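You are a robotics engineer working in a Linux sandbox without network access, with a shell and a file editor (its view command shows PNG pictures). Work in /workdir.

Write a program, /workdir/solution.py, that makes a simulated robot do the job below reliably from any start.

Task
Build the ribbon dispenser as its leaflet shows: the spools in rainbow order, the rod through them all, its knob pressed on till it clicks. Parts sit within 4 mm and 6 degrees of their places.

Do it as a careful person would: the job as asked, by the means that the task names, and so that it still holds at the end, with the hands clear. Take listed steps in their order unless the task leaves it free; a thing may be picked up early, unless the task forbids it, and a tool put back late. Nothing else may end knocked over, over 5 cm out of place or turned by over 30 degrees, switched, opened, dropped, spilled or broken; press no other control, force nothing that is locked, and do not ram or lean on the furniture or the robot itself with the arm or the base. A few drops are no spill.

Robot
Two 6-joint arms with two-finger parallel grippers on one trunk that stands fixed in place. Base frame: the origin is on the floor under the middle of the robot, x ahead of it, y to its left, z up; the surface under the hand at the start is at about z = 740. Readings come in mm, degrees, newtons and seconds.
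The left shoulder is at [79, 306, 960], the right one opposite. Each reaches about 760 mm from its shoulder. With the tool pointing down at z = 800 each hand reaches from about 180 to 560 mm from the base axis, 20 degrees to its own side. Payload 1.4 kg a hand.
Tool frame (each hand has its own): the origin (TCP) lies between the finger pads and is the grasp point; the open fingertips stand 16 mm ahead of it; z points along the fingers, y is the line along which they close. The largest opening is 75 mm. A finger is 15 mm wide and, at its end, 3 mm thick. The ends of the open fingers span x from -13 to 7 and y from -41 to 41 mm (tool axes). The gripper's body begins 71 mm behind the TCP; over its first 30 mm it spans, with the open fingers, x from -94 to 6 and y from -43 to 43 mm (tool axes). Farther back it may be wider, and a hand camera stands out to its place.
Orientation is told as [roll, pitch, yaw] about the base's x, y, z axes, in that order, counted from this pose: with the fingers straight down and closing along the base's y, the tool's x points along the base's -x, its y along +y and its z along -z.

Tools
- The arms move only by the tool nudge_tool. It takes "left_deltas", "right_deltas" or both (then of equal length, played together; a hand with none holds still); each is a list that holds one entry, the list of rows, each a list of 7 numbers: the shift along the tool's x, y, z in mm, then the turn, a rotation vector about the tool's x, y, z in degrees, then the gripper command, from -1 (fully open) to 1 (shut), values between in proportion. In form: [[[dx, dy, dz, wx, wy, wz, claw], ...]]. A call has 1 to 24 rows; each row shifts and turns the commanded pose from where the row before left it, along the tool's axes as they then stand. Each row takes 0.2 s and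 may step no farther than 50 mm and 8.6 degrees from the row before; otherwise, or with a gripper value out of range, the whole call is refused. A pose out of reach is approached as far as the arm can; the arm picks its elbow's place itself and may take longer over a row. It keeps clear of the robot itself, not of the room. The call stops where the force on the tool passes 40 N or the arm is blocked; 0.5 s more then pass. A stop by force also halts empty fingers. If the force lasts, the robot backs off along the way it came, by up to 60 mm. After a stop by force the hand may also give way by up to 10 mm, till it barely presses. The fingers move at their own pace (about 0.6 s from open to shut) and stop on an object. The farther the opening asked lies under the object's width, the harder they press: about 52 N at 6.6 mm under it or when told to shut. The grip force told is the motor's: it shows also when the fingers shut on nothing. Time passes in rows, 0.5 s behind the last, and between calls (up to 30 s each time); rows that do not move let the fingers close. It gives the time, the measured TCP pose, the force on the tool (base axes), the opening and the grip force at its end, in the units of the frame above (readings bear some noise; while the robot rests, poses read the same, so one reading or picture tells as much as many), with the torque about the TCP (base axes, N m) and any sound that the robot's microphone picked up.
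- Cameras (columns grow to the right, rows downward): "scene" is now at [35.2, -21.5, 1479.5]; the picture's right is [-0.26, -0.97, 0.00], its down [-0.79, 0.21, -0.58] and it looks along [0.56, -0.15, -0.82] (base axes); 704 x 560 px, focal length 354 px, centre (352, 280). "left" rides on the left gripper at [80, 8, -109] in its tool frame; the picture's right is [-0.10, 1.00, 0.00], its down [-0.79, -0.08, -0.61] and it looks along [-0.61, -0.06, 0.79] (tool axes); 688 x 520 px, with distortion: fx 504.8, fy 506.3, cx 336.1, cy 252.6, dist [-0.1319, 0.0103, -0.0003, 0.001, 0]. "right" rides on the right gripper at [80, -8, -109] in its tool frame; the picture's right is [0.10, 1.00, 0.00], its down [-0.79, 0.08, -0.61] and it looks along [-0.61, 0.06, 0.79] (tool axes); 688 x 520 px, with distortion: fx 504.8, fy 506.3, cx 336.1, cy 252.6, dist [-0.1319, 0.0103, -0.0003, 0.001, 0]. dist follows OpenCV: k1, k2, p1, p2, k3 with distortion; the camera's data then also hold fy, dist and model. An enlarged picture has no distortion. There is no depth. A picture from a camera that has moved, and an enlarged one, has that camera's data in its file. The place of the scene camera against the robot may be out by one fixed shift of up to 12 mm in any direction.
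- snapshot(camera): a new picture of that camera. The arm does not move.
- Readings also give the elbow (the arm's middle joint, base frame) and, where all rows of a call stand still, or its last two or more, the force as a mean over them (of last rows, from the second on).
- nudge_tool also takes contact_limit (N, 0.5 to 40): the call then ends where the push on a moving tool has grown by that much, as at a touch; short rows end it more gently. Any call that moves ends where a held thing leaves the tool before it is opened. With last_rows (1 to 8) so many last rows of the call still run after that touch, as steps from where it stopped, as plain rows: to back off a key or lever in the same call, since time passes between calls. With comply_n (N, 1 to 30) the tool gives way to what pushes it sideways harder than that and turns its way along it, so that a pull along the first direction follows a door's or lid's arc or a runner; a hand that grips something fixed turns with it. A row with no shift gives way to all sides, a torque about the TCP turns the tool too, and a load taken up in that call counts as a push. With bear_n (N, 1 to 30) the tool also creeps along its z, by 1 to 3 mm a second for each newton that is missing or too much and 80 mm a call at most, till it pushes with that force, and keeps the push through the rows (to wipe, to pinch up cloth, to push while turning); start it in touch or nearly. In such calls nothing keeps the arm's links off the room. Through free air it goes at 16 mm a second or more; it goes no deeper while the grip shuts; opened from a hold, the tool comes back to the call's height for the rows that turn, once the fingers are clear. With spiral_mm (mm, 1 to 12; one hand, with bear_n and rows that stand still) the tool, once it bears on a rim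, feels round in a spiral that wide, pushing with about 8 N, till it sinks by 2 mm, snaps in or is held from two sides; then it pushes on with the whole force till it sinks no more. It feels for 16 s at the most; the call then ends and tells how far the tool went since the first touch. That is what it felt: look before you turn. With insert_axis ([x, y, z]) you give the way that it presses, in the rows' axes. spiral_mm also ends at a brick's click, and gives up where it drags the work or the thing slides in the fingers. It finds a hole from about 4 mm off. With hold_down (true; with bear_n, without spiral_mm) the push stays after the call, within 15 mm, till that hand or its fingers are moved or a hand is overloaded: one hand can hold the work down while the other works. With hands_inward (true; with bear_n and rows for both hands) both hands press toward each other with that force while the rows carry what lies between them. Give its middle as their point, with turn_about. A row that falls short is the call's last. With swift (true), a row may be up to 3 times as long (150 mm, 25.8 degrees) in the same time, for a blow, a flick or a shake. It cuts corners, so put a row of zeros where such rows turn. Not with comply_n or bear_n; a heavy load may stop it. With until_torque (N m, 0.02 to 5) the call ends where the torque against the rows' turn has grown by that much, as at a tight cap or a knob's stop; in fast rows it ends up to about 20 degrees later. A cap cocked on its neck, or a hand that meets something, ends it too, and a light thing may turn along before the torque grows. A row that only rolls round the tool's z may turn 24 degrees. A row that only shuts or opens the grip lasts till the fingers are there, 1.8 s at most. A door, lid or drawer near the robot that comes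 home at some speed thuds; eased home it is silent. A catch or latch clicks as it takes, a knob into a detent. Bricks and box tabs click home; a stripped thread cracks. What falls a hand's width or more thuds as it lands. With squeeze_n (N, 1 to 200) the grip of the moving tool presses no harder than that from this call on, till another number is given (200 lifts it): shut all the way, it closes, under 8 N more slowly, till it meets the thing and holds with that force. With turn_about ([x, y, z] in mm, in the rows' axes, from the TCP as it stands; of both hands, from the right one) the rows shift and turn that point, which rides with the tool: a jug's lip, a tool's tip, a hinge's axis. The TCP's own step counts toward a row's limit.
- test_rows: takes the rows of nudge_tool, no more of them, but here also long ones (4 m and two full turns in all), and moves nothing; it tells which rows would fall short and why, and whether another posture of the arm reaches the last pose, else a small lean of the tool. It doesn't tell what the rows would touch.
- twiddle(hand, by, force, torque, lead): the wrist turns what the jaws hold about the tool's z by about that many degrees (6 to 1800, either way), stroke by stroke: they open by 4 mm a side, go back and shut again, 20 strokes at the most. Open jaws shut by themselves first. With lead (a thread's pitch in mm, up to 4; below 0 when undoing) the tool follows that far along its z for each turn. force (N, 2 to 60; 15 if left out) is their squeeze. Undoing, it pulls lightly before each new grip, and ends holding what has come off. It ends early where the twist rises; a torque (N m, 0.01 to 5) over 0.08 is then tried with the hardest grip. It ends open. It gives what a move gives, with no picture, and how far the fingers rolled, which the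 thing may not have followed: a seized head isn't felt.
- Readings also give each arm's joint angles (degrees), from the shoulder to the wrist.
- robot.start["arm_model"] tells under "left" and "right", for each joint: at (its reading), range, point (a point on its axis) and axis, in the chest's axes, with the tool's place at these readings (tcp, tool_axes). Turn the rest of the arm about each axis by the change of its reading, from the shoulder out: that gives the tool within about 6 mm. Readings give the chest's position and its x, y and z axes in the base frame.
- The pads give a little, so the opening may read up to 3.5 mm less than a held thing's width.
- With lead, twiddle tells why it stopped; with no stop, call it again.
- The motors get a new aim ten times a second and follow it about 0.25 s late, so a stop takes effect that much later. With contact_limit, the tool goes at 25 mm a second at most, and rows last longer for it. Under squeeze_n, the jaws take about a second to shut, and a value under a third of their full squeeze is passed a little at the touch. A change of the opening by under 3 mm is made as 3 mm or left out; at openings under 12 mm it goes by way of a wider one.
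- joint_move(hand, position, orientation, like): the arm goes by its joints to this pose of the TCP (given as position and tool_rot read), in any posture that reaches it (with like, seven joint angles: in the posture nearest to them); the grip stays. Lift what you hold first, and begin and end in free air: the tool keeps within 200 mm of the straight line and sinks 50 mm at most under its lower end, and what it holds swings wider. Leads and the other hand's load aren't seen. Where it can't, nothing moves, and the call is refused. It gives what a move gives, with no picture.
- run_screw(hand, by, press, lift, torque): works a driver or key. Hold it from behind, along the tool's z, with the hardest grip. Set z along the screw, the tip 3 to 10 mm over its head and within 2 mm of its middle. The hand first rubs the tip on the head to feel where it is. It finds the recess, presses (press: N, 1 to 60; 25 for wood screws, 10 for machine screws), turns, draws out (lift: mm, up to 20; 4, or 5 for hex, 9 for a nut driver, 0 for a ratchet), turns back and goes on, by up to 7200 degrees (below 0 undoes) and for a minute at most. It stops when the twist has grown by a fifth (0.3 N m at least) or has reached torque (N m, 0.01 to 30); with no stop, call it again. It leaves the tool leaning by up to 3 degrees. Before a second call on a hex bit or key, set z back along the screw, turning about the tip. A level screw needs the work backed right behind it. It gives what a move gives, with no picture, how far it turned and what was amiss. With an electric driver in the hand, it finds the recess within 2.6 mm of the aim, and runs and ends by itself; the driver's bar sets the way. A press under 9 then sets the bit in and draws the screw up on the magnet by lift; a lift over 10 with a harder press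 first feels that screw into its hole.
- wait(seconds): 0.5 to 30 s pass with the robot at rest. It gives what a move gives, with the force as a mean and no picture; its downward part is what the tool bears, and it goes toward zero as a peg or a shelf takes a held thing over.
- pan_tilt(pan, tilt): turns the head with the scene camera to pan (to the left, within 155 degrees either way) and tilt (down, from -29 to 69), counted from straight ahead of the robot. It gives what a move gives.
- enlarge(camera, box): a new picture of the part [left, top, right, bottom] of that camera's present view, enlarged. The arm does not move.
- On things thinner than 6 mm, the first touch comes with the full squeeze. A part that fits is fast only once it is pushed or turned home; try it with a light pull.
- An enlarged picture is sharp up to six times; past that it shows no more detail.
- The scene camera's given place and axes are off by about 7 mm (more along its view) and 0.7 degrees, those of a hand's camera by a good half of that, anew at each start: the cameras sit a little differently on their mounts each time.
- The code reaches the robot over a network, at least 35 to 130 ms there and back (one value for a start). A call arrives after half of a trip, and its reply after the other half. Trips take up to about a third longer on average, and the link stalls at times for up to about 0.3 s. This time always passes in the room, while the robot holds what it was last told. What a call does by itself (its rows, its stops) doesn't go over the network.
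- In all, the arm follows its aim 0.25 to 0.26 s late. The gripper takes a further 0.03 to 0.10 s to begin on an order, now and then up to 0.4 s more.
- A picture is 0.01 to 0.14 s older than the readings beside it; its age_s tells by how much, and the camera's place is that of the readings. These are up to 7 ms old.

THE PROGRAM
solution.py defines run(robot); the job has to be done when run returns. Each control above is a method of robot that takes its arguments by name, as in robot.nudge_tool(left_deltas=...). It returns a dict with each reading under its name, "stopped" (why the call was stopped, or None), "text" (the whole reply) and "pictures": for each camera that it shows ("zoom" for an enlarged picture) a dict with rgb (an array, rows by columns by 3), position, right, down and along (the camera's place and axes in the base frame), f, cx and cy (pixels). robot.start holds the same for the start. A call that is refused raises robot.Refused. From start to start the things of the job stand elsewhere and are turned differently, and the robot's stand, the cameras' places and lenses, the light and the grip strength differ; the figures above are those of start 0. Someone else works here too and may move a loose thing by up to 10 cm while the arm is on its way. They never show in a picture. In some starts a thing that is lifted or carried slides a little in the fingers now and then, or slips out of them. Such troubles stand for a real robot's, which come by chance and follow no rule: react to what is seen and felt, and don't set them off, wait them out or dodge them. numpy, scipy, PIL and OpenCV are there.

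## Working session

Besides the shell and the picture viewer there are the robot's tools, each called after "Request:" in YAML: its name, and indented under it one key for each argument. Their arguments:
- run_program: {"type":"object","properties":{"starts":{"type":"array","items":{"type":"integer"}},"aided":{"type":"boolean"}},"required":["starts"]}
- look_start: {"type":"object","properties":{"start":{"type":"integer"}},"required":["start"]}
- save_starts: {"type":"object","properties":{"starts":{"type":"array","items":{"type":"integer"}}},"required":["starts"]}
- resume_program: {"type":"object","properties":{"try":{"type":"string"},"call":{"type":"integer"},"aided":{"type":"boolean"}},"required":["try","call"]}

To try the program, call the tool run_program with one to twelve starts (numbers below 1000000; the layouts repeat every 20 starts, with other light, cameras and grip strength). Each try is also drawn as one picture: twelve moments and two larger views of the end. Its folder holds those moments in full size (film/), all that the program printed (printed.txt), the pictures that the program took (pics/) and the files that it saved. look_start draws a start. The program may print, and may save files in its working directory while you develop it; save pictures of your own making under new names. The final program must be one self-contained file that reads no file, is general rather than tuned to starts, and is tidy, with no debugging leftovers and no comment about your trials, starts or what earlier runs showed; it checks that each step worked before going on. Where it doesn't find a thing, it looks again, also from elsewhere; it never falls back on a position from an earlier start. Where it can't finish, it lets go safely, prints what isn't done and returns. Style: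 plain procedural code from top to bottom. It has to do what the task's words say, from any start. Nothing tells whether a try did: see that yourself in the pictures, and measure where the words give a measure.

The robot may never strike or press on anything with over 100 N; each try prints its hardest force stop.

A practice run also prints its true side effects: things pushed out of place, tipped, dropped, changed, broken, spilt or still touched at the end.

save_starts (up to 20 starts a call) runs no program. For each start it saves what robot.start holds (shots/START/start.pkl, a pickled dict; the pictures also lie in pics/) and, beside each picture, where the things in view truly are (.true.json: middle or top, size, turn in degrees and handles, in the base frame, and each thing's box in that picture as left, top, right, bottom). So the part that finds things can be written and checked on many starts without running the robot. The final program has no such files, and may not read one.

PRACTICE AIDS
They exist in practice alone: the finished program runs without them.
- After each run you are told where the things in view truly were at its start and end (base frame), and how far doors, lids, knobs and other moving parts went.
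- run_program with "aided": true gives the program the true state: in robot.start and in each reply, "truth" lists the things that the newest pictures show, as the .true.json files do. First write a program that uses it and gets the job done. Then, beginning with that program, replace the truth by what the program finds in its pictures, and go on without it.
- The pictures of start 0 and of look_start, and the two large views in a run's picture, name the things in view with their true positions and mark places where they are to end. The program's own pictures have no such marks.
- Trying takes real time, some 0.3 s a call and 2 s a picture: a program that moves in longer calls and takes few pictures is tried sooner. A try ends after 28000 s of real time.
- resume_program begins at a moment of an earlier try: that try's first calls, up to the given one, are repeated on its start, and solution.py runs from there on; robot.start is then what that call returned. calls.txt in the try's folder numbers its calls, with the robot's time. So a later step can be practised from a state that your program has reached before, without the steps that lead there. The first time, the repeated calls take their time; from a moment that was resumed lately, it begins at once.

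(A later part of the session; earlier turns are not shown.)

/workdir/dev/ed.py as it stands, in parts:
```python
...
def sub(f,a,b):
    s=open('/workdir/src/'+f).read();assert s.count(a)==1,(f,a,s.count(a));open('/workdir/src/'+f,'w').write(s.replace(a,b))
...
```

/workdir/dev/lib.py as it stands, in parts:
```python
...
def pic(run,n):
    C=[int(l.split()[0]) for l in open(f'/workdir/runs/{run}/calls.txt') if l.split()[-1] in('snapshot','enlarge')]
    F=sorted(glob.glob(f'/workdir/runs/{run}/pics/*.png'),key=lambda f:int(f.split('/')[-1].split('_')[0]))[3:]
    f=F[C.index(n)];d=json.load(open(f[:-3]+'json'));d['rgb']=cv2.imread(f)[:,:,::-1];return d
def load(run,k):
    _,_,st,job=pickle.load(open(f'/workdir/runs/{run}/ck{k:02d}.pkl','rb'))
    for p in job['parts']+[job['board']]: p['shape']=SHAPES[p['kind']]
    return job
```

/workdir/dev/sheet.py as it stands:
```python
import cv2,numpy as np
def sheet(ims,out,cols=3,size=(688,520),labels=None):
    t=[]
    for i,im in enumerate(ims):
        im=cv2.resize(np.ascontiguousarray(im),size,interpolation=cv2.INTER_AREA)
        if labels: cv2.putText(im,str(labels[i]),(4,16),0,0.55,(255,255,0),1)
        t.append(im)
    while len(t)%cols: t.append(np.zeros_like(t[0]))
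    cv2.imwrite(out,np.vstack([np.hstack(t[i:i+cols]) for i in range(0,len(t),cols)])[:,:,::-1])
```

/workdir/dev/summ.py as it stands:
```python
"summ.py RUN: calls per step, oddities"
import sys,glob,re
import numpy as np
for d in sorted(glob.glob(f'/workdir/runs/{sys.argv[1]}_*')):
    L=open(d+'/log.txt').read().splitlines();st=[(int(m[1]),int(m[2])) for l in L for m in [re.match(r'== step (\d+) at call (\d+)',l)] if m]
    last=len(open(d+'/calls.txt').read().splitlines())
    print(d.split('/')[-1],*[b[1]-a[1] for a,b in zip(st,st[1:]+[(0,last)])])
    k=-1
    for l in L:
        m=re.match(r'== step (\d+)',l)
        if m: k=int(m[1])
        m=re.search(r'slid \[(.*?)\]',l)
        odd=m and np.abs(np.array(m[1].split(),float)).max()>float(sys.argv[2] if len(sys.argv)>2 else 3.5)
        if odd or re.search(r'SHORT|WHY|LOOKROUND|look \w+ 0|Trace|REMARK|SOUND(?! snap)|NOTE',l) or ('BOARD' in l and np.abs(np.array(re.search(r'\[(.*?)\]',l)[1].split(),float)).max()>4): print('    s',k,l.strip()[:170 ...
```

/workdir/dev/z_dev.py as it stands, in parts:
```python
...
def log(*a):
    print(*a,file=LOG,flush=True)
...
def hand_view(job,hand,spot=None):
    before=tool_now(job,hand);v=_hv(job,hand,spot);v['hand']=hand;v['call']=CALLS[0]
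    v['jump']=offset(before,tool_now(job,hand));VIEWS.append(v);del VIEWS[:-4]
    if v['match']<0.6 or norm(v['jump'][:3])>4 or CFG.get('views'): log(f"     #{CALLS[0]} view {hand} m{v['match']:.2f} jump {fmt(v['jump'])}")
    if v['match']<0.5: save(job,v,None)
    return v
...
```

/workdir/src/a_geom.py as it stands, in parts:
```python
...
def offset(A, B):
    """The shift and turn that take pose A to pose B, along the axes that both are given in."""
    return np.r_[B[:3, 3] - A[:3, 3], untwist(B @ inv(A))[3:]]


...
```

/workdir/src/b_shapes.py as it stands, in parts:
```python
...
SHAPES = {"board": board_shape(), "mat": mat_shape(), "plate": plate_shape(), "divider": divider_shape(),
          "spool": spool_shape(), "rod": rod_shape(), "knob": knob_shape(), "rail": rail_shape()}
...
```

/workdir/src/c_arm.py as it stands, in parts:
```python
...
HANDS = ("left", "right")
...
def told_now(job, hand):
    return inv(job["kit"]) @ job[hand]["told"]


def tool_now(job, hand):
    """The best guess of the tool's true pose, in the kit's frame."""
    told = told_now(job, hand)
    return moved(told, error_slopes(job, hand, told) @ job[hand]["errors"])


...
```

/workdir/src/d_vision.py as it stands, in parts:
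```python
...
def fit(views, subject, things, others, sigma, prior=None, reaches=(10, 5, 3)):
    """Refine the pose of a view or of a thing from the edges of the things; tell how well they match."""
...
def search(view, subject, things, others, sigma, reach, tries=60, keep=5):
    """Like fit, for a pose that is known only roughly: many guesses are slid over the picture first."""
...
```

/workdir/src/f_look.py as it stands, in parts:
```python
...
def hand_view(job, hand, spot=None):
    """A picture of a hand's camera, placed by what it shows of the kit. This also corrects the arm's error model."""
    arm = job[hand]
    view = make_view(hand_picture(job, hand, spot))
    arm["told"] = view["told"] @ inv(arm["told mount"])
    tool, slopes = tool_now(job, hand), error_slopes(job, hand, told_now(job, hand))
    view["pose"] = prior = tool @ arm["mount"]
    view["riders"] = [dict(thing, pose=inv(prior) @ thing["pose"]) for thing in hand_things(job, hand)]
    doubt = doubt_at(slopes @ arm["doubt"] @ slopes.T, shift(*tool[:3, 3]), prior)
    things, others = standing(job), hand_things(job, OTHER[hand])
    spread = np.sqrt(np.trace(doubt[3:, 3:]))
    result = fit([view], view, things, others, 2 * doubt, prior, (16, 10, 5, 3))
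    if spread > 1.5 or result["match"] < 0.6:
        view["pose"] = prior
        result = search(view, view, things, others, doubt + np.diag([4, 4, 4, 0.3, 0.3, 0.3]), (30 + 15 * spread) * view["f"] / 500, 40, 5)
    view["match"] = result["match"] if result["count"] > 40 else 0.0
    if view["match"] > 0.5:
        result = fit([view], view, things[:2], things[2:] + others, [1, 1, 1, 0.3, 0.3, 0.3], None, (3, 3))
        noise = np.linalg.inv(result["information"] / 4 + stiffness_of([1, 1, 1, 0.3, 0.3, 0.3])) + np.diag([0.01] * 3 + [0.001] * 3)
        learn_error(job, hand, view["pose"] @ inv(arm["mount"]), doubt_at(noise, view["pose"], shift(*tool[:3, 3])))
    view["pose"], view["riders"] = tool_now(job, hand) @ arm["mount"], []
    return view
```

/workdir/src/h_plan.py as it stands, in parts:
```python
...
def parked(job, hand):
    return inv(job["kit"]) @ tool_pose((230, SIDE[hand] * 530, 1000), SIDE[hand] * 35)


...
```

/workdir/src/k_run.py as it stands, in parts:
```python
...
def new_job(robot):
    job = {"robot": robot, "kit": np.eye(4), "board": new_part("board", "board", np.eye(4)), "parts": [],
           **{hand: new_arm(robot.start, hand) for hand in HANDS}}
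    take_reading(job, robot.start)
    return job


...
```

```bash
cd /workdir; python3 dev/summ.py 024 6 2>&1 | cut -c1-220 | head -120; ls runs | tail -15; cat dev/lg.sh
```

```text
024_start27 54 39 54 36 49 43 49 48 49 53 53 46 49 49 64 73 47 24
    s -1 NOTE forget spool [70 -270 28]
024_start33 47 53 40 43 42 39 43 57 70 53 56 46 53 49 82 55 71 28
024_start39 85 45 49 52 41 45 43 55 56 50 56 48 53 47 62 54 66 18
    s 0 #88 look held 1 q0.85 m[0.88 0.84] at [0.8 -92.0 96.7 -0.1 -1.6 0.1] slid [1.3 0.0 7.3 -0.1 -2.7 -0.1] w5.1 F[6 1 1]
024_start45 49 43 40 44 43 46 36 48 65 57 53 51 53 53 61 63 70 22
024_start51 43 39 39 43 39 39 47 61 49 59 59 49 53 59 73 59 66 18
024_start58 234 50 87 141 43 50 44 57 70 50 53 52 50 59 69 59 389 22
    s -1 NOTE forget spool [70 -200 28]
    s -1 NOTE forget spool [70 -340 28]
    s -1 NOTE forget spool [-30 -200 28]
    s -1 NOTE forget spool [70 -270 28]
    s -1 NOTE forget divider [70 215 37]
    s -1 NOTE forget divider [70 260 37]
    s -1 NOTE forget divider [71 170 37]
    s -1 NOTE forget plate [25 315 42]
    s -1 NOTE forget plate [25 360 42]
    s -1 NOTE forget divider [-25 260 37]
    s -1 NOTE forget divider [-25 215 37]
    s -1 NOTE forget spool [34 -226 28]
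    s -1 NOTE forget divider [83 157 37]
    s -1 NOTE forget divider [92 205 37]
    s -1 NOTE forget divider [98 253 37]
    s -1 NOTE forget plate [31 314 42]
    s -1 NOTE forget plate [68 164 42]
    s 0 #28 LOOKROUND ('plate', 'wood')
    s 0 NOTE forget spool [47 -262 28]
    s 0 NOTE forget divider [42 178 37]
    s 0 #58 look held 1 q0.63 m[0.62 0.66] at [0.9 -83.3 98.7 1.7 -0.7 0.1] slid [-14.3 -4.0 18.7 0.5 -1.7 1.0] w5.1 F[-1 2 1]
    s 0 #62 look held 1 q0.63 m[0.51 0.65] at [2.2 -89.4 23.9 -0.4 -4.6 -0.5] slid [1.7 -4.0 6.8 1.1 -0.5 0.4] w5.1 F[1 -2 1]
    s 0 #66 look held 1 q0.64 m[0.52 0.67] at [0.9 -90.7 24.5 0.1 -5.1 0.3] slid [0.8 -7.1 -1.4 1.0 -0.2 0.4] w5.1 F[-0 -0 0]
    s 0 #78 look held 1 q0.63 m[0.48 0.64] at [0.5 -93.3 19.0 0.2 -1.4 -0.2] slid [-0.5 -6.1 -0.4 1.0 0.1 0.7] w5.1 F[-1 -1 5]
    s 0 #92 look held 1 q0.86 m[0.43] at [-26.9 -91.9 21.0 0.3 0.5 -3.5] slid [13.3 -1.8 -17.4 2.9 1.8 3.2] w5.1 F[-2 2 4]
    s 0 #96 look held 0 q0.44 m[0.66 0.64] at [-0.3 -85.2 24.0 0.4 -5.0 4.6] slid [0.0 0.0 -0.0 -0.0 -0.0 -0.0] w5.1 F[-3 9 -1]
    s 0 #100 look held 1 q0.63 m[0.64 0.65] at [25.1 -99.2 25.6 -0.3 -6.5 -0.8] slid [-13.8 -5.6 17.4 0.5 -1.5 0.4] w5.1 F[0 0 0]
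    s 0 #104 look held 1 q0.61 m[0.51 0.65] at [3.1 -92.2 24.8 -0.5 -5.3 -0.3] slid [1.6 -6.1 2.6 1.1 -0.4 0.3] w5.1 F[1 -4 -0]
    s 0 #108 look held 1 q0.62 m[0.49 0.67] at [0.0 -92.2 27.0 -0.2 -4.7 0.0] slid [-0.7 -6.5 -0.7 0.9 0.3 0.2] w5.1 F[-2 9 -1]
    s 0 #124 look held 1 q0.89 m[0.45] at [-25.8 -88.6 21.1 -0.0 0.2 0.8] slid [14.2 0.1 -18.8 -0.1 1.7 0.1] w5.1 F[-3 7 5]
    s 0 #128 look held 0 q0.44 m[0.65 0.64] at [0.2 -90.4 26.5 0.0 -5.0 0.1] slid [0.0 -0.0 -0.0 -0.0 -0.0 -0.0] w5.1 F[0 -1 1]
    s 0 #136 look held 0 q0.45 m[0.60 0.64] at [4.9 -95.6 22.4 -1.7 -2.6 0.1] slid [-0.0 0.0 -0.0 -0.0 -0.0 0.0] w5.1 F[0 -0 4]
    s 0 #146 look held 0 q0.45 m[0.61 0.63] at [4.2 -93.8 22.4 -1.3 -2.4 0.6] slid [0.0 0.0 0.0 0.0 -0.0 0.0] w5.1 F[-3 9 4]
    s 0 #159 look held 0 q0.44 m[0.65 0.65] at [-0.5 -89.5 26.3 -0.1 -4.4 0.2] slid [0.0 0.0 -0.0 0.0 -0.0 0.0] w5.1 F[1 -3 -0]
    s 0 #163 look held 0 q0.45 m[0.67 0.64] at [2.7 -91.6 27.2 -0.1 -5.3 -0.2] slid [0.0 0.0 0.0 -0.0 0.0 0.0] w5.1 F[0 -1 1]
    s 0 #167 look held 0 q0.45 m[0.66 0.64] at [1.3 -89.6 24.7 0.0 -4.8 -0.0] slid [0.0 -0.0 0.0 0.0 -0.0 -0.0] w5.1 F[3 -7 0]
    s 0 #171 look held 0 q0.44 m[0.68 0.65] at [1.6 -90.5 25.1 0.1 -5.0 0.2] slid [-0.0 0.0 0.0 0.0 -0.0 -0.0] w5.1 F[-0 1 1]
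    s 0 #177 look held 0 q0.43 m[0.62 0.63] at [5.3 -95.0 22.7 -1.0 -2.7 0.2] slid [0.0 -0.0 -0.0 0.0 -0.0 -0.0] w5.1 F[-1 1 5]
    s 0 #181 look held 0 q0.43 m[0.64 0.64] at [0.6 -90.5 25.4 0.7 -4.9 -0.2] slid [0.0 -0.0 -0.0 0.0 0.0 0.0] w5.1 F[-0 2 1]
    s 0 #187 look held 0 q0.42 m[0.61 0.63] at [4.8 -95.4 22.7 -1.4 -2.7 0.3] slid [0.0 0.0 -0.0 0.0 -0.0 -0.0] w5.1 F[0 -1 4]
    s 0 #191 look held 0 q0.43 m[0.66 0.64] at [1.2 -89.3 24.8 0.6 -4.8 -0.4] slid [0.0 0.0 -0.0 -0.0 -0.0 0.0] w5.1 F[0 -3 1]
    s 0 #195 look held 1 q0.59 m[0.65 0.64] at [24.7 -100.9 27.6 -0.1 -6.2 0.3] slid [-14.0 -9.0 15.7 -0.0 -1.1 0.1] w5.1 F[-1 4 0]
    s 0 #215 look held 1 q0.65 m[0.47 0.64] at [0.0 -96.1 20.2 -0.5 -2.3 -0.4] slid [-0.4 -7.1 -4.2 0.8 -0.5 0.7] w5.1 F[-1 1 4]
    s 0 #221 look held 1 q0.65 m[0.48 0.65] at [-1.2 -96.1 19.9 -0.6 -1.3 -0.9] slid [-0.2 -7.1 -0.8 0.8 0.3 0.7] w5.1 F[-3 5 3]
    s 0 #227 look held 1 q0.64 m[0.48 0.64] at [-1.0 -96.0 19.7 -0.8 -1.1 -0.8] slid [-0.2 -7.1 -0.1 0.9 0.5 0.7] w5.1 F[-3 5 3]
    s 0 #235 look held 1 q0.65 m[0.47 0.64] at [-1.0 -95.5 19.7 -0.8 -0.7 -0.4] slid [0.0 -7.0 -0.0 1.0 0.3 0.6] w5.1 F[-2 2 3]
    s 0 #239 look held 1 q0.63 m[0.51 0.67] at [0.9 -89.8 21.4 0.1 -4.8 -0.1] slid [1.3 -6.5 4.8 1.2 0.3 0.2] w5.1 F[1 2 -1]
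    s 7 #681 SHORT right[234 -302 974 11 -15 -30]->[339 -333 832 -89 -2 -39]
    s 8 #737 look free 0 q0.32 m[0.62] at [46.5 -192.2 28.0 0.1 0.0 1.2] tool [0.6 -2.0 63.6] w70.4 F[1 -1 -1]
    s 8 NOTE forget spool [47 -192 28]
    s 8 #740 LOOKROUND ('spool', 'orange')
    s 15 #1161 look held 1 q0.94 m[0.65 0.65] at [40.3 6.9 103.1 -3.0 0.2 -0.5] slid [-11.0 -0.0 6.0 -0.4 3.2 -0.1] w4.8 F[0 -0 0]
    s 16 #1199 LOOKROUND ('rail', 'teal')
    s 16 #1219 WHY right hand would fall short: row 1 (row 1: the arm would meet the robot's body; short by 14.0 mm and 2.0 degrees; no clear posture reaches the last po
    s 16 #1220 SHORT right[183 -439 824 -91 -9 1]->[182 -438 796 -92 -10 1]
    s 16 #1223 LOOKROUND ('rail', 'teal')
    s 16 NOTE forget rail [-189 -373 10]
    s 16 #1407 look held 1 q0.77 m[0.61 0.68] at [-43.0 -21.7 104.5 0.0 3.8 0.6] slid [5.4 2.6 -20.9 0.6 -0.3 -1.3] w5.1 F[-0 -1 1]
    s 16 #1415 look held 1 q0.80 m[0.60 0.68] at [-37.7 -14.5 92.1 -2.4 7.7 -1.5] slid [15.0 -0.8 -5.9 0.4 2.3 0.3] w5.1 F[-2 -0 7]
024_start61 39 39 48 45 57 43 43 51 49 53 53 46 53 53 67 57 44 28
024_start62 54 36 43 61 47 43 40 48 54 53 49 42 50 55 62 60 61 28
024_start74 84 41 52 38 51 47 47 270
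    s 7 NOTE not seated
    s 7 #452 LOOKROUND ('spool', 'red')
    s 7 #476 look free 0 q0.26 m[0.82] at [-1.1 76.6 51.0 -7.1 -0.1 -5.9] tool [-5.9 -2.0 11.2] w68.9 F[-0 -1 2]
    s 7 NOTE forget spool [-1 77 51]
    s 7 #479 LOOKROUND ('spool', 'red')
    s 7 #518 LOOKROUND ('spool', 'red')
    s 7 #553 LOOKROUND ('spool', 'red')
    s 7 #588 LOOKROUND ('spool', 'red')
    s 7 #623 LOOKROUND ('spool', 'red')
024_start76 40 39 47 43 39 39 43 52 53 56 50 50 53 50 66 53 71 28
024_start84 88 49 88 45 43 43 43 59 56 53 53 52 64 53 76 63 78 18
024_start90 91 41 45 45 41 41 43 51 53 49 53 67 53 50 65 119 90 22
023_start51
023_start61
023_start84
024_start27
024_start33
024_start39
024_start45
024_start51
024_start58
024_start61
024_start62
024_start74
024_start76
024_start84
024_start90
#!/bin/bash
# lg.sh run step [n]: compact log of a step
sed -n "/== step $2 /,/== step $(($2+1)) /p" /workdir/runs/$1/log.txt | grep -v " view " | sed -E 's/look (h|f)[a-z]+ 1 q([0-9.]+) m\[[^]]*\] at/\1\2/; s/slid \[[^]]*\]//; s/ +/ /g' | cut -c1-130 | tail -${3:-40}
```

```bash
cd /workdir; head -40 runs/024_start58/log.txt | cut -c1-200; ls runs/024_start58 | head -30
```

```text
missing [('rail', 'teal')]
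     #11 view left m0.33 jump [0.1 -0.1 0.3 0.0 0.0 0.1]
   NOTE forget spool [70 -200 28]
   NOTE forget spool [70 -340 28]
   NOTE forget spool [-30 -200 28]
   NOTE forget spool [70 -270 28]
   NOTE forget divider [70 215 37]
   NOTE forget divider [70 260 37]
   NOTE forget divider [71 170 37]
missing [('spool', 'green'), ('spool', 'blue'), ('spool', 'purple'), ('rail', 'teal')]
     #14 view left m0.38 jump [0.1 0.1 0.3 0.0 -0.1 0.0]
   NOTE forget plate [25 315 42]
   NOTE forget plate [25 360 42]
   NOTE forget divider [-25 260 37]
missing [('spool', 'green'), ('spool', 'blue'), ('spool', 'purple'), ('rail', 'teal')]
     #17 view left m0.65 jump [12.3 -5.6 -4.9 -2.0 5.8 5.6]
     #20 view right m0.50 jump [-0.3 -0.4 0.2 0.0 0.0 -0.0]
   NOTE forget divider [-25 215 37]
   NOTE forget spool [34 -226 28]
   NOTE forget divider [83 157 37]
   NOTE forget divider [92 205 37]
   NOTE forget divider [98 253 37]
   NOTE forget plate [31 314 42]
   NOTE forget plate [68 164 42]
missing [('spool', 'green'), ('spool', 'blue'), ('plate', 'wood'), ('plate', 'wood'), ('divider', 'white'), ('divider', 'white'), ('rail', 'teal')]
     #23 view right m0.64 jump [19.1 -7.9 -4.4 -0.6 -1.8 -0.7]
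missing [('plate', 'wood'), ('plate', 'wood'), ('divider', 'white'), ('divider', 'white'), ('rail', 'teal')]
     #28 view right m0.57 jump [2.9 -5.5 -5.9 0.7 -0.6 0.1]
begin True
missing [('plate', 'wood'), ('plate', 'wood'), ('divider', 'white'), ('divider', 'white'), ('rail', 'teal')] kit [388.7 -77.7 742.0 0.0 0.0 0.0]
== step 0 at call 28 clock 65.3 real 148
  #28 LOOKROUND ('plate', 'wood')
   NOTE forget spool [47 -262 28]
   NOTE forget divider [42 178 37]
missing [('rail', 'teal')]
  #37 take left wood plate cost 2.3 [25 315 76 -0 -0 -45] -> [0 -91 84 0 0 -45]
     #44 view left m0.78 jump [13.7 -4.7 1.5 -1.4 -0.8 -0.1]
   #44 look free 1 q0.86 m[0.78] at [24.9 315.0 0.2 -0.1 -0.1 0.0] tool [12.9 -4.9 128.5] w19.8 F[2 1 1]
   #47 look free 1 q0.88 m[0.74] at [24.8 314.9 -0.1 -0.0 0.0 0.0] tool [0.2 -0.4 102.2] w19.8 F[-0 0 1]
   #50 look free 1 q0.87 m[0.71] at [25.1 314.8 -0.2 0.1 -0.2 0.0] tool [-0.7 -0.1 78.0] w19.8 F[-1 -0 1]
calls.txt
ck00.pkl
ck01.pkl
ck02.pkl
ck03.pkl
ck04.pkl
ck05.pkl
ck06.pkl
ck07.pkl
ck08.pkl
ck09.pkl
ck10.pkl
ck11.pkl
ck12.pkl
ck13.pkl
ck14.pkl
ck15.pkl
ck16.pkl
ck17.pkl
film
film.png
fm11.pkl
fm1208.pkl
fm1213.pkl
fm1230.pkl
fm1235.pkl
fm14.pkl
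fm20.pkl
fm23.pkl
fm37.pkl
```

View /workdir/runs/024_start58/v0011.jpg

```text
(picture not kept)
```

```bash
cd /workdir; cat dev/lib.py; ls runs/024_start58/pics | head -20; head -30 runs/024_start58/calls.txt | cut -c1-150; for r in runs/024_*; do echo $r $(grep -m1 kit $r/log.txt | sed 's/.*kit//'); done
```

```text
import glob,pickle,json,sys,time
for f in sorted(glob.glob('/workdir/src/[a-y]_*.py')): exec(compile(open(f).read(),f,'exec'))
from sheet import sheet
np.set_printoptions(precision=2,suppress=True,linewidth=200)
def overlay(view,things,others=(),scale=1,col=(0,255,0),im=None):
    if im is None: im=cv2.resize(np.clip(view['rgb'],0,255).astype(np.uint8),None,fx=scale,fy=scale,interpolation=cv2.INTER_CUBIC)
    p,t,l=visible_edges(view,things,others)
    px,n=edge_pixels(view,p,t)
    for (u,v),ll in zip((px+.5)*scale-.5,l): cv2.circle(im,(int(u*16),int(v*16)),10,(255,0,255) if ll else col,-1,cv2.LINE_AA,4)
    return im
def tool_of(r,h):
    T=shift(*r[h+'_position']);T[:3,:3]=Rotation.from_euler('xyz',r[h+'_tool_rot'],degrees=True).as_matrix();return T@DOWN
def kit0():
    T=lambda k,x,y,z:dict(kind=k,shape=SHAPES[k],pose=shift(x,y,z))
    return [T('board',0,0,0),T('mat',-35,0,0)]+[T('plate',25,y,0) for y in (360,315)]+[T('divider',x,y,0) for x,y in ((70,260),(70,215),(70,170),(-25,260),(-25,215))]+[T('spool',x,y,28) for x in (-30,70) for y in (-200,-270,-340)]+[T('rod',-135,-9,16),T('rail',-110,-265,0),T('rail',-160,-265,0),T('knob',-110,200,12)]
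def origin(s):
    c=json.load(open(f'/workdir/shots/{s%20}/pics/000_scene.true.json'))['things'][0]['centre'];return np.array([c[0]-25,c[1]-360,746])
MOUNT0={"left":twist([80.1,7.9,-108.9,-28.45,-31.35,91.78]),"right":twist([80.1,-7.9,-108.7,-30.56,-27.70,81.11])}
def pic(run,n):
    C=[int(l.split()[0]) for l in open(f'/workdir/runs/{run}/calls.txt') if l.split()[-1] in('snapshot','enlarge')]
    F=sorted(glob.glob(f'/workdir/runs/{run}/pics/*.png'),key=lambda f:int(f.split('/')[-1].split('_')[0]))[3:]
    f=F[C.index(n)];d=json.load(open(f[:-3]+'json'));d['rgb']=cv2.imread(f)[:,:,::-1];return d
def load(run,k):
    _,_,st,job=pickle.load(open(f'/workdir/runs/{run}/ck{k:02d}.pkl','rb'))
    for p in job['parts']+[job['board']]: p['shape']=SHAPES[p['kind']]
    return job
000_left.json
000_left.png
000_right.json
000_right.png
000_scene.json
000_scene.png
001_left.json
001_left.png
002_right.json
002_right.png
007_scene.json
007_scene.png
008_zoom.json
008_zoom.png
009_zoom.json
009_zoom.png
014_left.json
014_left.png
018_left.json
018_left.png
1 0.1 s snapshot
2 0.3 s snapshot
3 0.6 s test_rows
4 4.6 s nudge_tool
5 5.8 s pan_tilt
6 5.9 s snapshot
7 6.6 s enlarge
8 6.7 s enlarge
9 18.2 s test_rows
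10 23.4 s nudge_tool
11 23.6 s snapshot
12 28.2 s test_rows
13 31.4 s nudge_tool
14 31.6 s snapshot
15 35.1 s test_rows
16 39.9 s nudge_tool
17 40.0 s snapshot
18 41.8 s test_rows
19 45.6 s nudge_tool
20 45.7 s snapshot
21 52.2 s test_rows
22 55.4 s nudge_tool
23 55.5 s snapshot
24 58.9 s test_rows
25 64.4 s nudge_tool
26 64.5 s test_rows
27 65.3 s nudge_tool
28 65.4 s snapshot
29 66.4 s test_rows
30 71.2 s nudge_tool
runs/024_start27 [371.7 -17.8 725.0 0.0 0.0 -0.1]
runs/024_start33 [423.9 31.3 756.3 0.0 0.0 -0.4]
runs/024_start39 [410.6 -126.7 763.8 0.0 0.0 -0.5]
runs/024_start45 [356.1 -18.7 736.3 0.0 0.0 0.3]
runs/024_start51 [515.6 -20.4 747.5 0.0 0.0 -0.0]
runs/024_start58 [388.7 -77.7 742.0 0.0 0.0 0.0]
runs/024_start61 [366.9 -24.4 745.2 0.0 0.0 -0.2]
runs/024_start62 [353.5 -20.8 750.6 0.0 0.0 0.0]
runs/024_start74 [411.0 -78.9 759.2 0.0 0.0 -0.1]
runs/024_start76 [409.9 -10.8 739.4 0.0 0.0 0.4]
runs/024_start84 [519.2 -76.5 744.4 0.0 0.0 -0.7]
runs/024_start90 [467.1 -103.8 745.4 0.0 0.0 0.1]
```

```bash
cd /workdir; cat > dev/t19.py <<'EOF'
import sys;sys.path.insert(0,'dev')
from lib import *
# first hand views of many runs: how robust is the wide search?
def first(run):
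    _,_,st,job=pickle.load(open(f'runs/{run}/ck00.pkl','rb'))
    fms=sorted(glob.glob(f'runs/{run}/fm*.pkl'),key=lambda f:int(f.split('fm')[-1][:-4]))
    sv,parts=pickle.load(open(fms[0],'rb'))
    for p in parts+[job['board']]: p['shape']=SHAPES[p['kind']]
    return st,job,parts
class Fake:
    def __init__(s,st): s.start=st
def trial(run,hand,call):
    st,j0,parts=first(run)
    job=new_job(Fake(st));job['kit']=j0['kit'];job['parts']=parts
    for h in HANDS: job[h]['mount']=j0[h]['mount'];job[h]['told']=job['kit']@parked(job,h)
    p=pic(run,call)
    globals()['hand_picture']=lambda *a:p
    t=time.time();v=hand_view(job,hand)
    return v,job,time.time()-t
if __name__=='__main__':
    for run in sys.argv[1:]:
        out=[]
        calls=[int(l.split()[0]) for l in open(f'runs/{run}/calls.txt') if l.split()[-1]=='snapshot' and 8<int(l.split()[0])<30]
        for hand,call in (('left',calls[0]),('right',calls[3])):
            v,job,t=trial(run,hand,call)
            out.append(f"{hand} m{v['match']:.2f} {offset(told_now(job,hand),tool_now(job,hand)).round(1)} t{t:.1f}")
        print(run,*out,flush=True)
EOF
python3 dev/t19.py $(ls runs | grep ^024)
```

```text
Traceback (most recent call last):
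  File "/workdir/dev/t19.py", line 25, in <module>
    v,job,t=trial(run,hand,call)
            ~~~~~^^^^^^^^^^^^^^^
  File "/workdir/dev/t19.py", line 18, in trial
    t=time.time();v=hand_view(job,hand)
                    ~~~~~~~~~^^^^^^^^^^
  File "/workdir/src/f_look.py", line 132, in hand_view
    view = make_view(hand_picture(job, hand, spot))
                     ~~~~~~~~~~~~^^^^^^^^^^^^^^^^^
  File "/workdir/src/f_look.py", line 120, in hand_picture
    return job["robot"].snapshot(camera=hand)["pictures"][hand]
           ^^^^^^^^^^^^^^^^^^^^^
AttributeError: 'Fake' object has no attribute 'snapshot'
```

```bash
cd /workdir; sed -i "s/    globals()\['hand_picture'\]=lambda \*a:p/    lib.hand_picture=lambda *a:p/; s/^from lib import \*/import lib\nfrom lib import */" dev/t19.py; python3 dev/t19.py $(ls runs | grep ^024)
```

```text
024_start27 left m0.82 [  7.4  13.3 -24.8   5.5  -0.3  -3. ] t1.0 right m0.52 [  1.2  -2.3 -20.3  -0.2   3.1   2.3] t1.0
024_start33 left m0.85 [ 3.9  3.1  9.8  0.6 -0.2  1.7] t1.0 right m0.69 [ 3.8 -1.2  7.4 -5.3 -2.   5.4] t0.9
024_start39 left m0.90 [-8.1 -9.7 18.5  0.7 -2.3  0.3] t1.0 right m0.79 [-10.6  -7.6  16.   -1.3   1.    1.4] t1.0
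024_start45 left m0.89 [-16.3  -7.6  -7.8  -0.6  -3.5  -1. ] t1.0 right m0.80 [ -9.9  -6.5 -13.2  -3.6   0.   -1.2] t0.9
024_start51 left m0.89 [-4.7  2.4 -0.4 -0.9  1.6  3. ] t1.0 right m0.77 [-4.1  0.3  2.1 -0.5 -1.6  1.2] t1.0
024_start58 left m0.33 [0. 0. 0. 0. 0. 0.] t1.0 right m0.80 [18.3 -5.7 -3.3 -0.1 -1.8 -0.9] t0.9
024_start61 left m0.88 [-3.   0.3 -3.   0.8  1.   2.4] t1.0 right m0.77 [-2.6 -8.  -2.5 -1.3 -0.2 -2.4] t1.0
024_start62 left m0.89 [-19.5  -0.6   3.5  -1.1   0.7   1.7] t1.1 right m0.78 [-15.1  -2.1   3.6  -1.6  -1.3   0.7] t1.0
024_start74 left m0.89 [-17.2 -20.5  15.7  -3.6  -2.1   0.9] t1.0 right m0.81 [ -8.3 -13.5  11.7  -2.3   0.6  -0.1] t1.0
024_start76 left m0.87 [-11.4  15.  -10.2   0.8   2.1   0.4] t1.0 right m0.77 [-9.4 14.1 -5.3 -0.3 -3.   1.9] t1.0
024_start84 left m0.89 [ 0.5 -4.1 -7.4  5.2 -1.  -4.8] t1.0 right m0.72 [-3.3 -7.2 -2.2  0.7  0.3 -3.6] t1.0
024_start90 left m0.89 [-1.7 14.6 -1.5  3.2 -2.3 -0.9] t1.0 right m0.79 [-3.1 15.3  0.2 -0.4 -0.8 -0.6] t1.0
```

```bash
cd /workdir; cat dev/ed.py; python3 - <<'EOF'
import sys;sys.path.insert(0,'dev')
from ed import *
sub('src/f_look.py','''    result = fit([view], view, things, others, 2 * doubt, prior, (16, 10, 5, 3))
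    if spread > 1.5 or result["match"] < 0.6:
        view["pose"] = prior
        result = search(view, view, things, others, doubt + np.diag([4, 4, 4, 0.3, 0.3, 0.3]), (30 + 15 * spread) * view["f"] / 500, 40, 5)
''','''    result = fit([view], view, things, others, 2 * doubt, prior, (16, 10, 5, 3))
    if spread > 1.5 or result["match"] < 0.6:
        view["pose"], breadth = prior, round(max(spread, 1))
        result = search(view, view, things, others, doubt + np.diag([4, 4, 4, 0.3, 0.3, 0.3]), (30 + 15 * spread) * view["f"] / 500,
                        40 * breadth, 3 + 2 * breadth)
''')
EOF
python3 dev/t19.py $(ls runs | grep ^024)
```

```text
import re
def sub(f,a,b):
    s=open('/workdir/src/'+f).read();assert s.count(a)==1,(f,a,s.count(a));open('/workdir/src/'+f,'w').write(s.replace(a,b))
def redef(f,name,new):
    s=open('/workdir/src/'+f).read();i=s.index('def '+name+'(');j=re.search(r'\n\n\n|\n*\Z',s[i:]).start()+i
    open('/workdir/src/'+f,'w').write(s[:i]+new.strip('\n')+s[j:] if new.strip() else s[:i]+s[j:].lstrip('\n'))
024_start27 left m0.82 [  7.4  13.3 -24.8   5.5  -0.3  -3. ] t1.0 right m0.52 [  1.2  -2.3 -20.3  -0.2   3.1   2.3] t1.0
024_start33 left m0.85 [ 3.9  3.1  9.8  0.6 -0.2  1.7] t1.0 right m0.69 [ 3.8 -1.2  7.4 -5.3 -2.   5.4] t1.0
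024_start39 left m0.90 [-8.1 -9.7 18.5  0.7 -2.3  0.3] t1.0 right m0.79 [-10.6  -7.6  16.   -1.3   1.    1.4] t1.0
024_start45 left m0.89 [-16.3  -7.6  -7.8  -0.6  -3.5  -1. ] t1.1 right m0.80 [ -9.9  -6.5 -13.2  -3.6   0.   -1.2] t1.0
024_start51 left m0.89 [-4.7  2.4 -0.4 -0.9  1.6  3. ] t1.0 right m0.77 [-4.1  0.3  2.1 -0.5 -1.6  1.2] t1.0
024_start58 left m0.33 [0. 0. 0. 0. 0. 0.] t1.0 right m0.80 [18.3 -5.7 -3.3 -0.1 -1.8 -0.9] t0.9
024_start61 left m0.88 [-3.   0.3 -3.   0.8  1.   2.4] t1.0 right m0.77 [-2.6 -8.  -2.5 -1.3 -0.2 -2.4] t1.0
024_start62 left m0.89 [-19.5  -0.6   3.5  -1.1   0.7   1.7] t1.1 right m0.78 [-15.1  -2.1   3.6  -1.6  -1.3   0.7] t1.0
024_start74 left m0.89 [-17.2 -20.5  15.7  -3.6  -2.1   0.9] t1.1 right m0.81 [ -8.3 -13.5  11.7  -2.3   0.6  -0.1] t1.0
024_start76 left m0.87 [-11.4  15.  -10.2   0.8   2.1   0.4] t1.1 right m0.77 [-9.4 14.1 -5.3 -0.3 -3.   1.9] t1.0
024_start84 left m0.89 [ 0.5 -4.1 -7.4  5.2 -1.  -4.8] t1.0 right m0.72 [-3.3 -7.2 -2.2  0.7  0.3 -3.6] t1.0
024_start90 left m0.89 [-1.7 14.6 -1.5  3.2 -2.3 -0.9] t1.0 right m0.79 [-3.1 15.3  0.2 -0.4 -0.8 -0.6] t1.0Traceback (most recent call last):
  File "<stdin>", line 3, in <module>
  File "/workdir/dev/ed.py", line 3, in sub
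    s=open('/workdir/src/'+f).read();assert s.count(a)==1,(f,a,s.count(a));open('/workdir/src/'+f,'w').write(s.replace(a,b))
      ~~~~^^^^^^^^^^^^^^^^^^^
FileNotFoundError: [Errno 2] No such file or directory: '/workdir/src/src/f_look.py'
```

```bash
cd /workdir; python3 - <<'EOF'
import sys;sys.path.insert(0,'dev')
from ed import *
sub('f_look.py','''        view["pose"] = prior
        result = search(view, view, things, others, doubt + np.diag([4, 4, 4, 0.3, 0.3, 0.3]), (30 + 15 * spread) * view["f"] / 500, 40, 5)
''','''        view["pose"], breadth = prior, round(max(spread, 1))
        result = search(view, view, things, others, doubt + np.diag([4, 4, 4, 0.3, 0.3, 0.3]), (30 + 15 * spread) * view["f"] / 500,
                        40 * breadth, 3 + 2 * breadth)
''')
EOF
python3 dev/t19.py $(ls runs | grep ^024)
```

```text
024_start27 left m0.82 [  7.4  13.3 -24.8   5.5  -0.3  -3. ] t3.9 right m0.79 [  1.2  -3.7 -22.7   0.3   2.7   2.5] t3.8
024_start33 left m0.85 [ 3.9  3.1  9.8  0.6 -0.2  1.7] t4.3 right m0.79 [ 3.8 -1.4  7.  -5.3 -2.   5.4] t3.8
024_start39 left m0.90 [-8.1 -9.7 18.5  0.7 -2.3  0.3] t4.1 right m0.79 [-10.6  -7.6  16.   -1.3   1.    1.4] t3.9
024_start45 left m0.89 [-16.3  -7.6  -7.8  -0.6  -3.5  -1. ] t4.1 right m0.80 [ -9.9  -6.5 -13.2  -3.6   0.   -1.2] t3.8
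024_start51 left m0.89 [-4.7  2.4 -0.4 -0.9  1.6  3. ] t4.2 right m0.77 [-4.1  0.3  2.1 -0.5 -1.6  1.2] t4.1
024_start58 left m0.89 [18.3  1.3 -9.  -0.5  3.3  6.8] t3.5 right m0.80 [18.3 -5.7 -3.3 -0.1 -1.8 -0.9] t3.6
024_start61 left m0.88 [-3.   0.3 -3.   0.8  1.   2.4] t4.1 right m0.77 [-2.6 -8.  -2.5 -1.3 -0.2 -2.4] t3.8
024_start62 left m0.89 [-19.5  -0.6   3.5  -1.1   0.7   1.7] t4.8 right m0.78 [-15.1  -2.1   3.6  -1.6  -1.3   0.7] t4.3
024_start74 left m0.89 [-17.2 -20.5  15.7  -3.6  -2.1   0.9] t4.4 right m0.81 [ -8.3 -13.5  11.7  -2.3   0.6  -0.1] t4.3
024_start76 left m0.87 [-11.4  15.  -10.2   0.8   2.1   0.4] t4.6 right m0.77 [-9.5 14.1 -5.3 -0.3 -3.   1.9] t4.6
024_start84 left m0.89 [ 0.5 -4.1 -7.4  5.2 -1.  -4.8] t4.4 right m0.72 [-3.3 -7.2 -2.2  0.7  0.3 -3.6] t4.2
024_start90 left m0.89 [-1.7 14.6 -1.5  3.2 -2.3 -0.9] t4.3 right m0.79 [-3.1 15.3  0.2 -0.4 -0.8 -0.6] t4.1
```

```bash
cd /workdir; python3 dev/t19.py $(ls runs | grep ^022) 2>&1 | tail -12; python3 - <<'EOF'
import re,glob,numpy as np
for f in sorted(glob.glob('/workdir/runs/024_*/log.txt')):
    a=[];b=[]
    for l in open(f):
        m=re.search(r'look \w+ \d q\S+ m\[([^]]*)\]',l)
        if m:
            v=list(map(float,m.group(1).split()))
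            if v[0]<1: a.append(v[0])
            if len(v)==2: b.append(v[1])
    print(f[-15:-8],np.percentile(a,[0,5,25,50,90]).round(2),np.percentile(b,[0,5,25,50,90]).round(2))
EOF
```

```text
022_start27 left m0.82 [  7.6  12.8 -24.8   5.5  -0.3  -3. ] t4.6 right m0.78 [  1.2  -3.4 -22.6   0.3   2.7   2.6] t3.9
022_start33 left m0.85 [ 4.1  3.2  9.8  0.6 -0.2  1.6] t4.2 right m0.79 [ 3.6 -1.4  6.9 -5.3 -2.1  5.4] t4.1
022_start39 left m0.90 [-8.3 -9.8 18.5  0.7 -2.3  0.2] t4.1 right m0.76 [-10.5  -7.7  16.   -1.3   1.    1.3] t4.3
022_start45 left m0.89 [-16.2  -7.5  -7.6  -0.6  -3.5  -1. ] t4.3 right m0.80 [ -9.8  -6.5 -13.2  -3.6   0.   -1.2] t4.0
022_start48 left m0.87 [  8.1 -15.    4.8  -1.6  -5.   -2. ] t4.1 right m0.80 [ 8.9 -1.3 -1.5  1.8  0.  -0.3] t3.9
022_start51 left m0.89 [-5.   2.3 -0.  -0.9  1.6  3.1] t3.9 right m0.76 [-3.8  0.2  2.5 -0.5 -1.7  1.3] t4.0
022_start58 left m0.88 [18.3  1.3 -9.  -0.5  3.3  6.8] t3.8 right m0.76 [18.  -6.  -2.9 -0.1 -1.8 -0.9] t3.8
022_start61 left m0.87 [-3.2  0.5 -3.2  0.8  1.1  2.4] t4.5 right m0.76 [-2.6 -7.8 -2.2 -1.3 -0.2 -2.4] t4.2
022_start84 left m0.90 [ -0.6  -3.2 -10.1   5.6  -0.6  -4.7] t4.0 right m0.70 [-3.1 -7.  -2.3  0.7  0.2 -3.6] t4.4
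022_start90 left m0.85 [-2.  14.5 -1.5  3.2 -2.3 -0.9] t4.3 right m0.74 [-3.  15.6 -0.  -0.5 -0.9 -0.6] t4.1
start27 [0.56 0.62 0.72 0.76 0.81] [0.59 0.65 0.71 0.73 0.81]
start33 [0.6  0.65 0.71 0.76 0.83] [0.63 0.67 0.75 0.78 0.83]
start39 [0.54 0.67 0.74 0.78 0.87] [0.66 0.69 0.79 0.81 0.85]
start45 [0.55 0.64 0.72 0.79 0.85] [0.64 0.69 0.76 0.82 0.86]
start51 [0.   0.65 0.71 0.75 0.84] [0.64 0.67 0.73 0.77 0.83]
start58 [0.04 0.35 0.61 0.67 0.8 ] [0.5  0.6  0.65 0.68 0.8 ]
start61 [0.52 0.68 0.73 0.77 0.86] [0.69 0.71 0.76 0.79 0.82]
start62 [0.51 0.65 0.74 0.78 0.83] [0.63 0.67 0.74 0.79 0.83]
start74 [0.69 0.73 0.8  0.84 0.89] [0.79 0.81 0.84 0.85 0.88]
start76 [0.62 0.68 0.73 0.76 0.84] [0.68 0.71 0.75 0.77 0.8 ]
start84 [0.52 0.62 0.69 0.74 0.85] [0.64 0.69 0.76 0.78 0.85]
start90 [0.51 0.66 0.74 0.79 0.87] [0.67 0.68 0.76 0.8  0.87]
```

```bash
cd /workdir; sed -n "/== step 0 /,/== step 1 /p" runs/024_start58/log.txt | cut -c1-150 | sed -n '6,30p;88,120p'
```

```text
  #37 take left wood plate cost 2.3 [25 315 76 -0 -0 -45] -> [0 -91 84 0 0 -45]
     #44 view left m0.78 jump [13.7 -4.7 1.5 -1.4 -0.8 -0.1]
   #44 look free 1 q0.86 m[0.78] at [24.9 315.0 0.2 -0.1 -0.1 0.0] tool [12.9 -4.9 128.5] w19.8 F[2 1 1]
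   #47 look free 1 q0.88 m[0.74] at [24.8 314.9 -0.1 -0.0 0.0 0.0] tool [0.2 -0.4 102.2] w19.8 F[-0 0 1]
   #50 look free 1 q0.87 m[0.71] at [25.1 314.8 -0.2 0.1 -0.2 0.0] tool [-0.7 -0.1 78.0] w19.8 F[-1 -0 1]
     #57 view left m0.62 jump [-23.1 7.3 -4.4 0.9 0.5 0.9]
   #58 look held 1 q0.63 m[0.62 0.66] at [0.9 -83.3 98.7 1.7 -0.7 0.1] slid [-14.3 -4.0 18.7 0.5 -1.7 1.0] w5.1 F[-1 2 1]
     #61 view left m0.51 jump [-2.1 4.7 2.2 0.7 0.5 -0.0]
   #62 look held 1 q0.63 m[0.51 0.65] at [2.2 -89.4 23.9 -0.4 -4.6 -0.5] slid [1.7 -4.0 6.8 1.1 -0.5 0.4] w5.1 F[1 -2 1]
     #65 view left m0.52 jump [0.1 1.9 0.7 0.1 0.2 0.1]
   #66 look held 1 q0.64 m[0.52 0.67] at [0.9 -90.7 24.5 0.1 -5.1 0.3] slid [0.8 -7.1 -1.4 1.0 -0.2 0.4] w5.1 F[-0 -0 0]
     #71 view left m0.47 jump [-0.2 0.2 0.3 -0.0 0.0 0.1]
   #72 look held 1 q0.62 m[0.47 0.65] at [2.9 -93.5 19.0 -0.4 -1.9 -0.2] slid [-0.8 -5.8 -1.4 1.1 -0.1 0.6] w5.1 F[-1 3 3]
     #77 view left m0.48 jump [-0.7 0.1 -0.1 -0.0 0.0 -0.0]
   #78 look held 1 q0.63 m[0.48 0.64] at [0.5 -93.3 19.0 0.2 -1.4 -0.2] slid [-0.5 -6.1 -0.4 1.0 0.1 0.7] w5.1 F[-1 -1 5]
     #83 view left m0.46 jump [-0.4 -0.2 0.4 -0.0 -0.0 0.0]
   #84 look held 1 q0.63 m[0.46 0.65] at [-0.3 -94.1 18.7 -0.1 -1.4 -0.2] slid [0.5 -5.7 0.0 1.1 0.0 0.7] w5.1 F[-3 5 4]
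     #91 view left m0.43 jump [-0.2 -0.1 0.2 -0.0 0.0 -0.0]
   #92 look held 1 q0.86 m[0.43] at [-26.9 -91.9 21.0 0.3 0.5 -3.5] slid [13.3 -1.8 -17.4 2.9 1.8 3.2] w5.1 F[-2 2 4]
   #96 look held 0 q0.44 m[0.66 0.64] at [-0.3 -85.2 24.0 0.4 -5.0 4.6] slid [0.0 0.0 -0.0 -0.0 -0.0 -0.0] w5.1 F[-3 9 -1]
   #100 look held 1 q0.63 m[0.64 0.65] at [25.1 -99.2 25.6 -0.3 -6.5 -0.8] slid [-13.8 -5.6 17.4 0.5 -1.5 0.4] w5.1 F[0 0 0]
     #103 view left m0.51 jump [0.4 1.7 0.7 0.1 0.2 0.0]
   #104 look held 1 q0.61 m[0.51 0.65] at [3.1 -92.2 24.8 -0.5 -5.3 -0.3] slid [1.6 -6.1 2.6 1.1 -0.4 0.3] w5.1 F[1 -4 -0]
     #107 view left m0.49 jump [-0.7 -0.1 0.6 -0.1 -0.0 0.0]
   #108 look held 1 q0.62 m[0.49 0.67] at [0.0 -92.2 27.0 -0.2 -4.7 0.0] slid [-0.7 -6.5 -0.7 0.9 0.3 0.2] w5.1 F[-2 9 -1]
```

```bash
cd /workdir; sed -n "/== step 7 /,/#479/p" runs/024_start74/log.txt | cut -c1-160 | head -30; ls runs/024_start74/v04[45]*
```

```text
== step 7 at call 388 clock 397.3 real 569
  #388 take right red spool cost 2.7 [-30 -261 35 -90 -0 -40] -> [0 66 55 90 0 -40]
   #395 look free 1 q0.88 m[0.85] at [-29.9 -269.9 27.9 0.1 0.0 -0.0] tool [-2.3 -11.0 58.1] w68.9 F[1 -0 0]
   #398 look free 1 q0.92 m[0.82] at [-29.8 -269.7 27.9 0.4 0.0 0.0] tool [-0.5 -10.7 31.6] w68.9 F[-0 -0 1]
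   #401 look free 1 q0.93 m[0.82] at [-29.9 -269.4 27.9 0.6 0.0 0.0] tool [0.0 -8.8 31.6] w68.9 F[-2 -0 0]
   #404 look free 1 q0.89 m[0.79] at [-29.8 -270.8 28.1 0.6 0.0 0.2] tool [0.8 -10.1 4.2] w68.9 F[2 1 -2]
   #407 look free 1 q0.87 m[0.80] at [-29.8 -271.6 27.9 0.5 0.0 0.0] tool [1.0 -10.6 4.2] w68.9 F[1 1 -0]
   #410 look free 1 q0.91 m[0.81] at [-29.7 -271.7 28.0 0.4 0.0 0.1] tool [0.8 -9.9 4.6] w68.9 F[0 0 0]
   #420 look held 1 q0.86 m[0.81 0.86] at [1.8 69.7 137.6 0.1 0.2 -0.3] slid [0.1 0.1 -1.3 -0.2 -0.2 -0.2] w55.4 F[-1 -0 -0]
   #424 look held 1 q0.83 m[0.82 0.87] at [-0.5 74.9 126.4 -0.2 -0.2 0.6] slid [-0.2 0.1 0.2 -0.2 0.1 -0.3] w55.4 F[0 1 1]
   #428 look held 1 q0.85 m[0.82 0.86] at [0.3 72.4 125.1 -0.1 0.2 -0.2] slid [0.1 0.1 -0.1 -0.2 -0.1 -0.2] w55.4 F[1 0 1]
   #432 look held 1 q0.81 m[0.83 0.87] at [1.9 73.8 97.4 0.1 -0.4 -0.5] slid [-0.1 0.1 0.1 -0.0 0.2 -0.0] w55.4 F[3 1 1]
   #436 look held 1 q0.82 m[0.77 0.86] at [2.4 74.5 59.5 0.2 -0.4 -0.3] slid [-0.2 0.2 -0.0 0.1 -0.2 0.1] w55.4 F[-2 0 4]
   #440 look held 1 q0.82 m[0.77 0.83] at [4.0 76.7 58.5 -0.0 -1.3 -0.6] slid [0.2 0.1 -0.2 0.1 -0.0 0.1] w55.4 F[-0 0 9]
   #449 look free 1 q0.74 m[0.70 0.85] at [1.7 70.0 51.3 -7.0 -0.2 -2.7] tool [2.3 -8.2 48.2] w70.2 F[-4 -1 -0]
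   NOTE not seated
  #452 LOOKROUND ('spool', 'red')
missing []
  #461 take left red spool cost 6.8 [-6 74 61 -93 30 -7] -> [-2 73 59 -90 10 0]
   #470 look free 1 q0.66 m[0.83] at [-0.9 76.0 51.1 -7.1 -0.1 -5.0] tool [-4.8 -10.7 60.1] w68.9 F[1 -0 1]
   #473 look free 1 q0.61 m[0.81] at [-1.1 76.6 51.0 -7.1 -0.1 -5.9] tool [-4.7 -6.1 35.9] w68.9 F[1 -1 1]
   #476 look free 0 q0.26 m[0.82] at [-1.1 76.6 51.0 -7.1 -0.1 -5.9] tool [-5.9 -2.0 11.2] w68.9 F[-0 -1 2]
   NOTE forget spool [-1 77 51]
  #479 LOOKROUND ('spool', 'red')
runs/024_start74/v0440.jpg
runs/024_start74/v0448.jpg
runs/024_start74/v0449.jpg
```

```bash
cd /workdir; python3 - <<'EOF'
import cv2,numpy as np
r='runs/024_start74/'
ims=[cv2.imread(r+f'v{n:04d}.jpg') for n in (439,440,448,449)]
print([i.shape for i in ims])
ims=[cv2.resize(i,(700,525)) for i in ims]
cv2.imwrite('/tmp/a.jpg',np.vstack([np.hstack(ims[:2]),np.hstack(ims[2:])]))
EOF
grep -E "^(43[3-9]|44[0-9]) " runs/024_start74/trace.txt | sed 's/\[[^|]*|//' | cut -c1-140
```

```text
[(560, 748, 3), (516, 688, 3), (560, 748, 3), (516, 688, 3)]
434 nudge 449.3 r7  [419.6 0.6 815.5][-1.1 -42.6 90.8]F[-2.3 0.5 3.5]w55.4 g55.6 |
438 nudge 452.8 r11  [421.6 2.5 814.0][-2.2 -42.4 91.2]F[-0.4 0.3 8.7]w55.4 g56.0 |
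442 nudge 454.7 r3  [422.6 2.3 815.7][-2.9 -42.5 91.4]F[-2.6 0.3 -0.3]w55.4 g55.8 |
443 nudge 455.9 r2  [422.9 1.7 814.8][-3.0 -42.2 91.4]F[-1.9 -0.5 2.3]w70.2 g0.0 |
445 nudge 457.4 r4  [421.4 1.0 824.7][-2.2 -42.1 91.0]F[0.4 0.9 -1.0]w70.2 g0.0 |
447 nudge 458.5 r2  [421.9 1.4 852.4][-2.2 -42.2 91.0]F[-4.3 -1.4 -0.2]w70.2 g0.1 |
```

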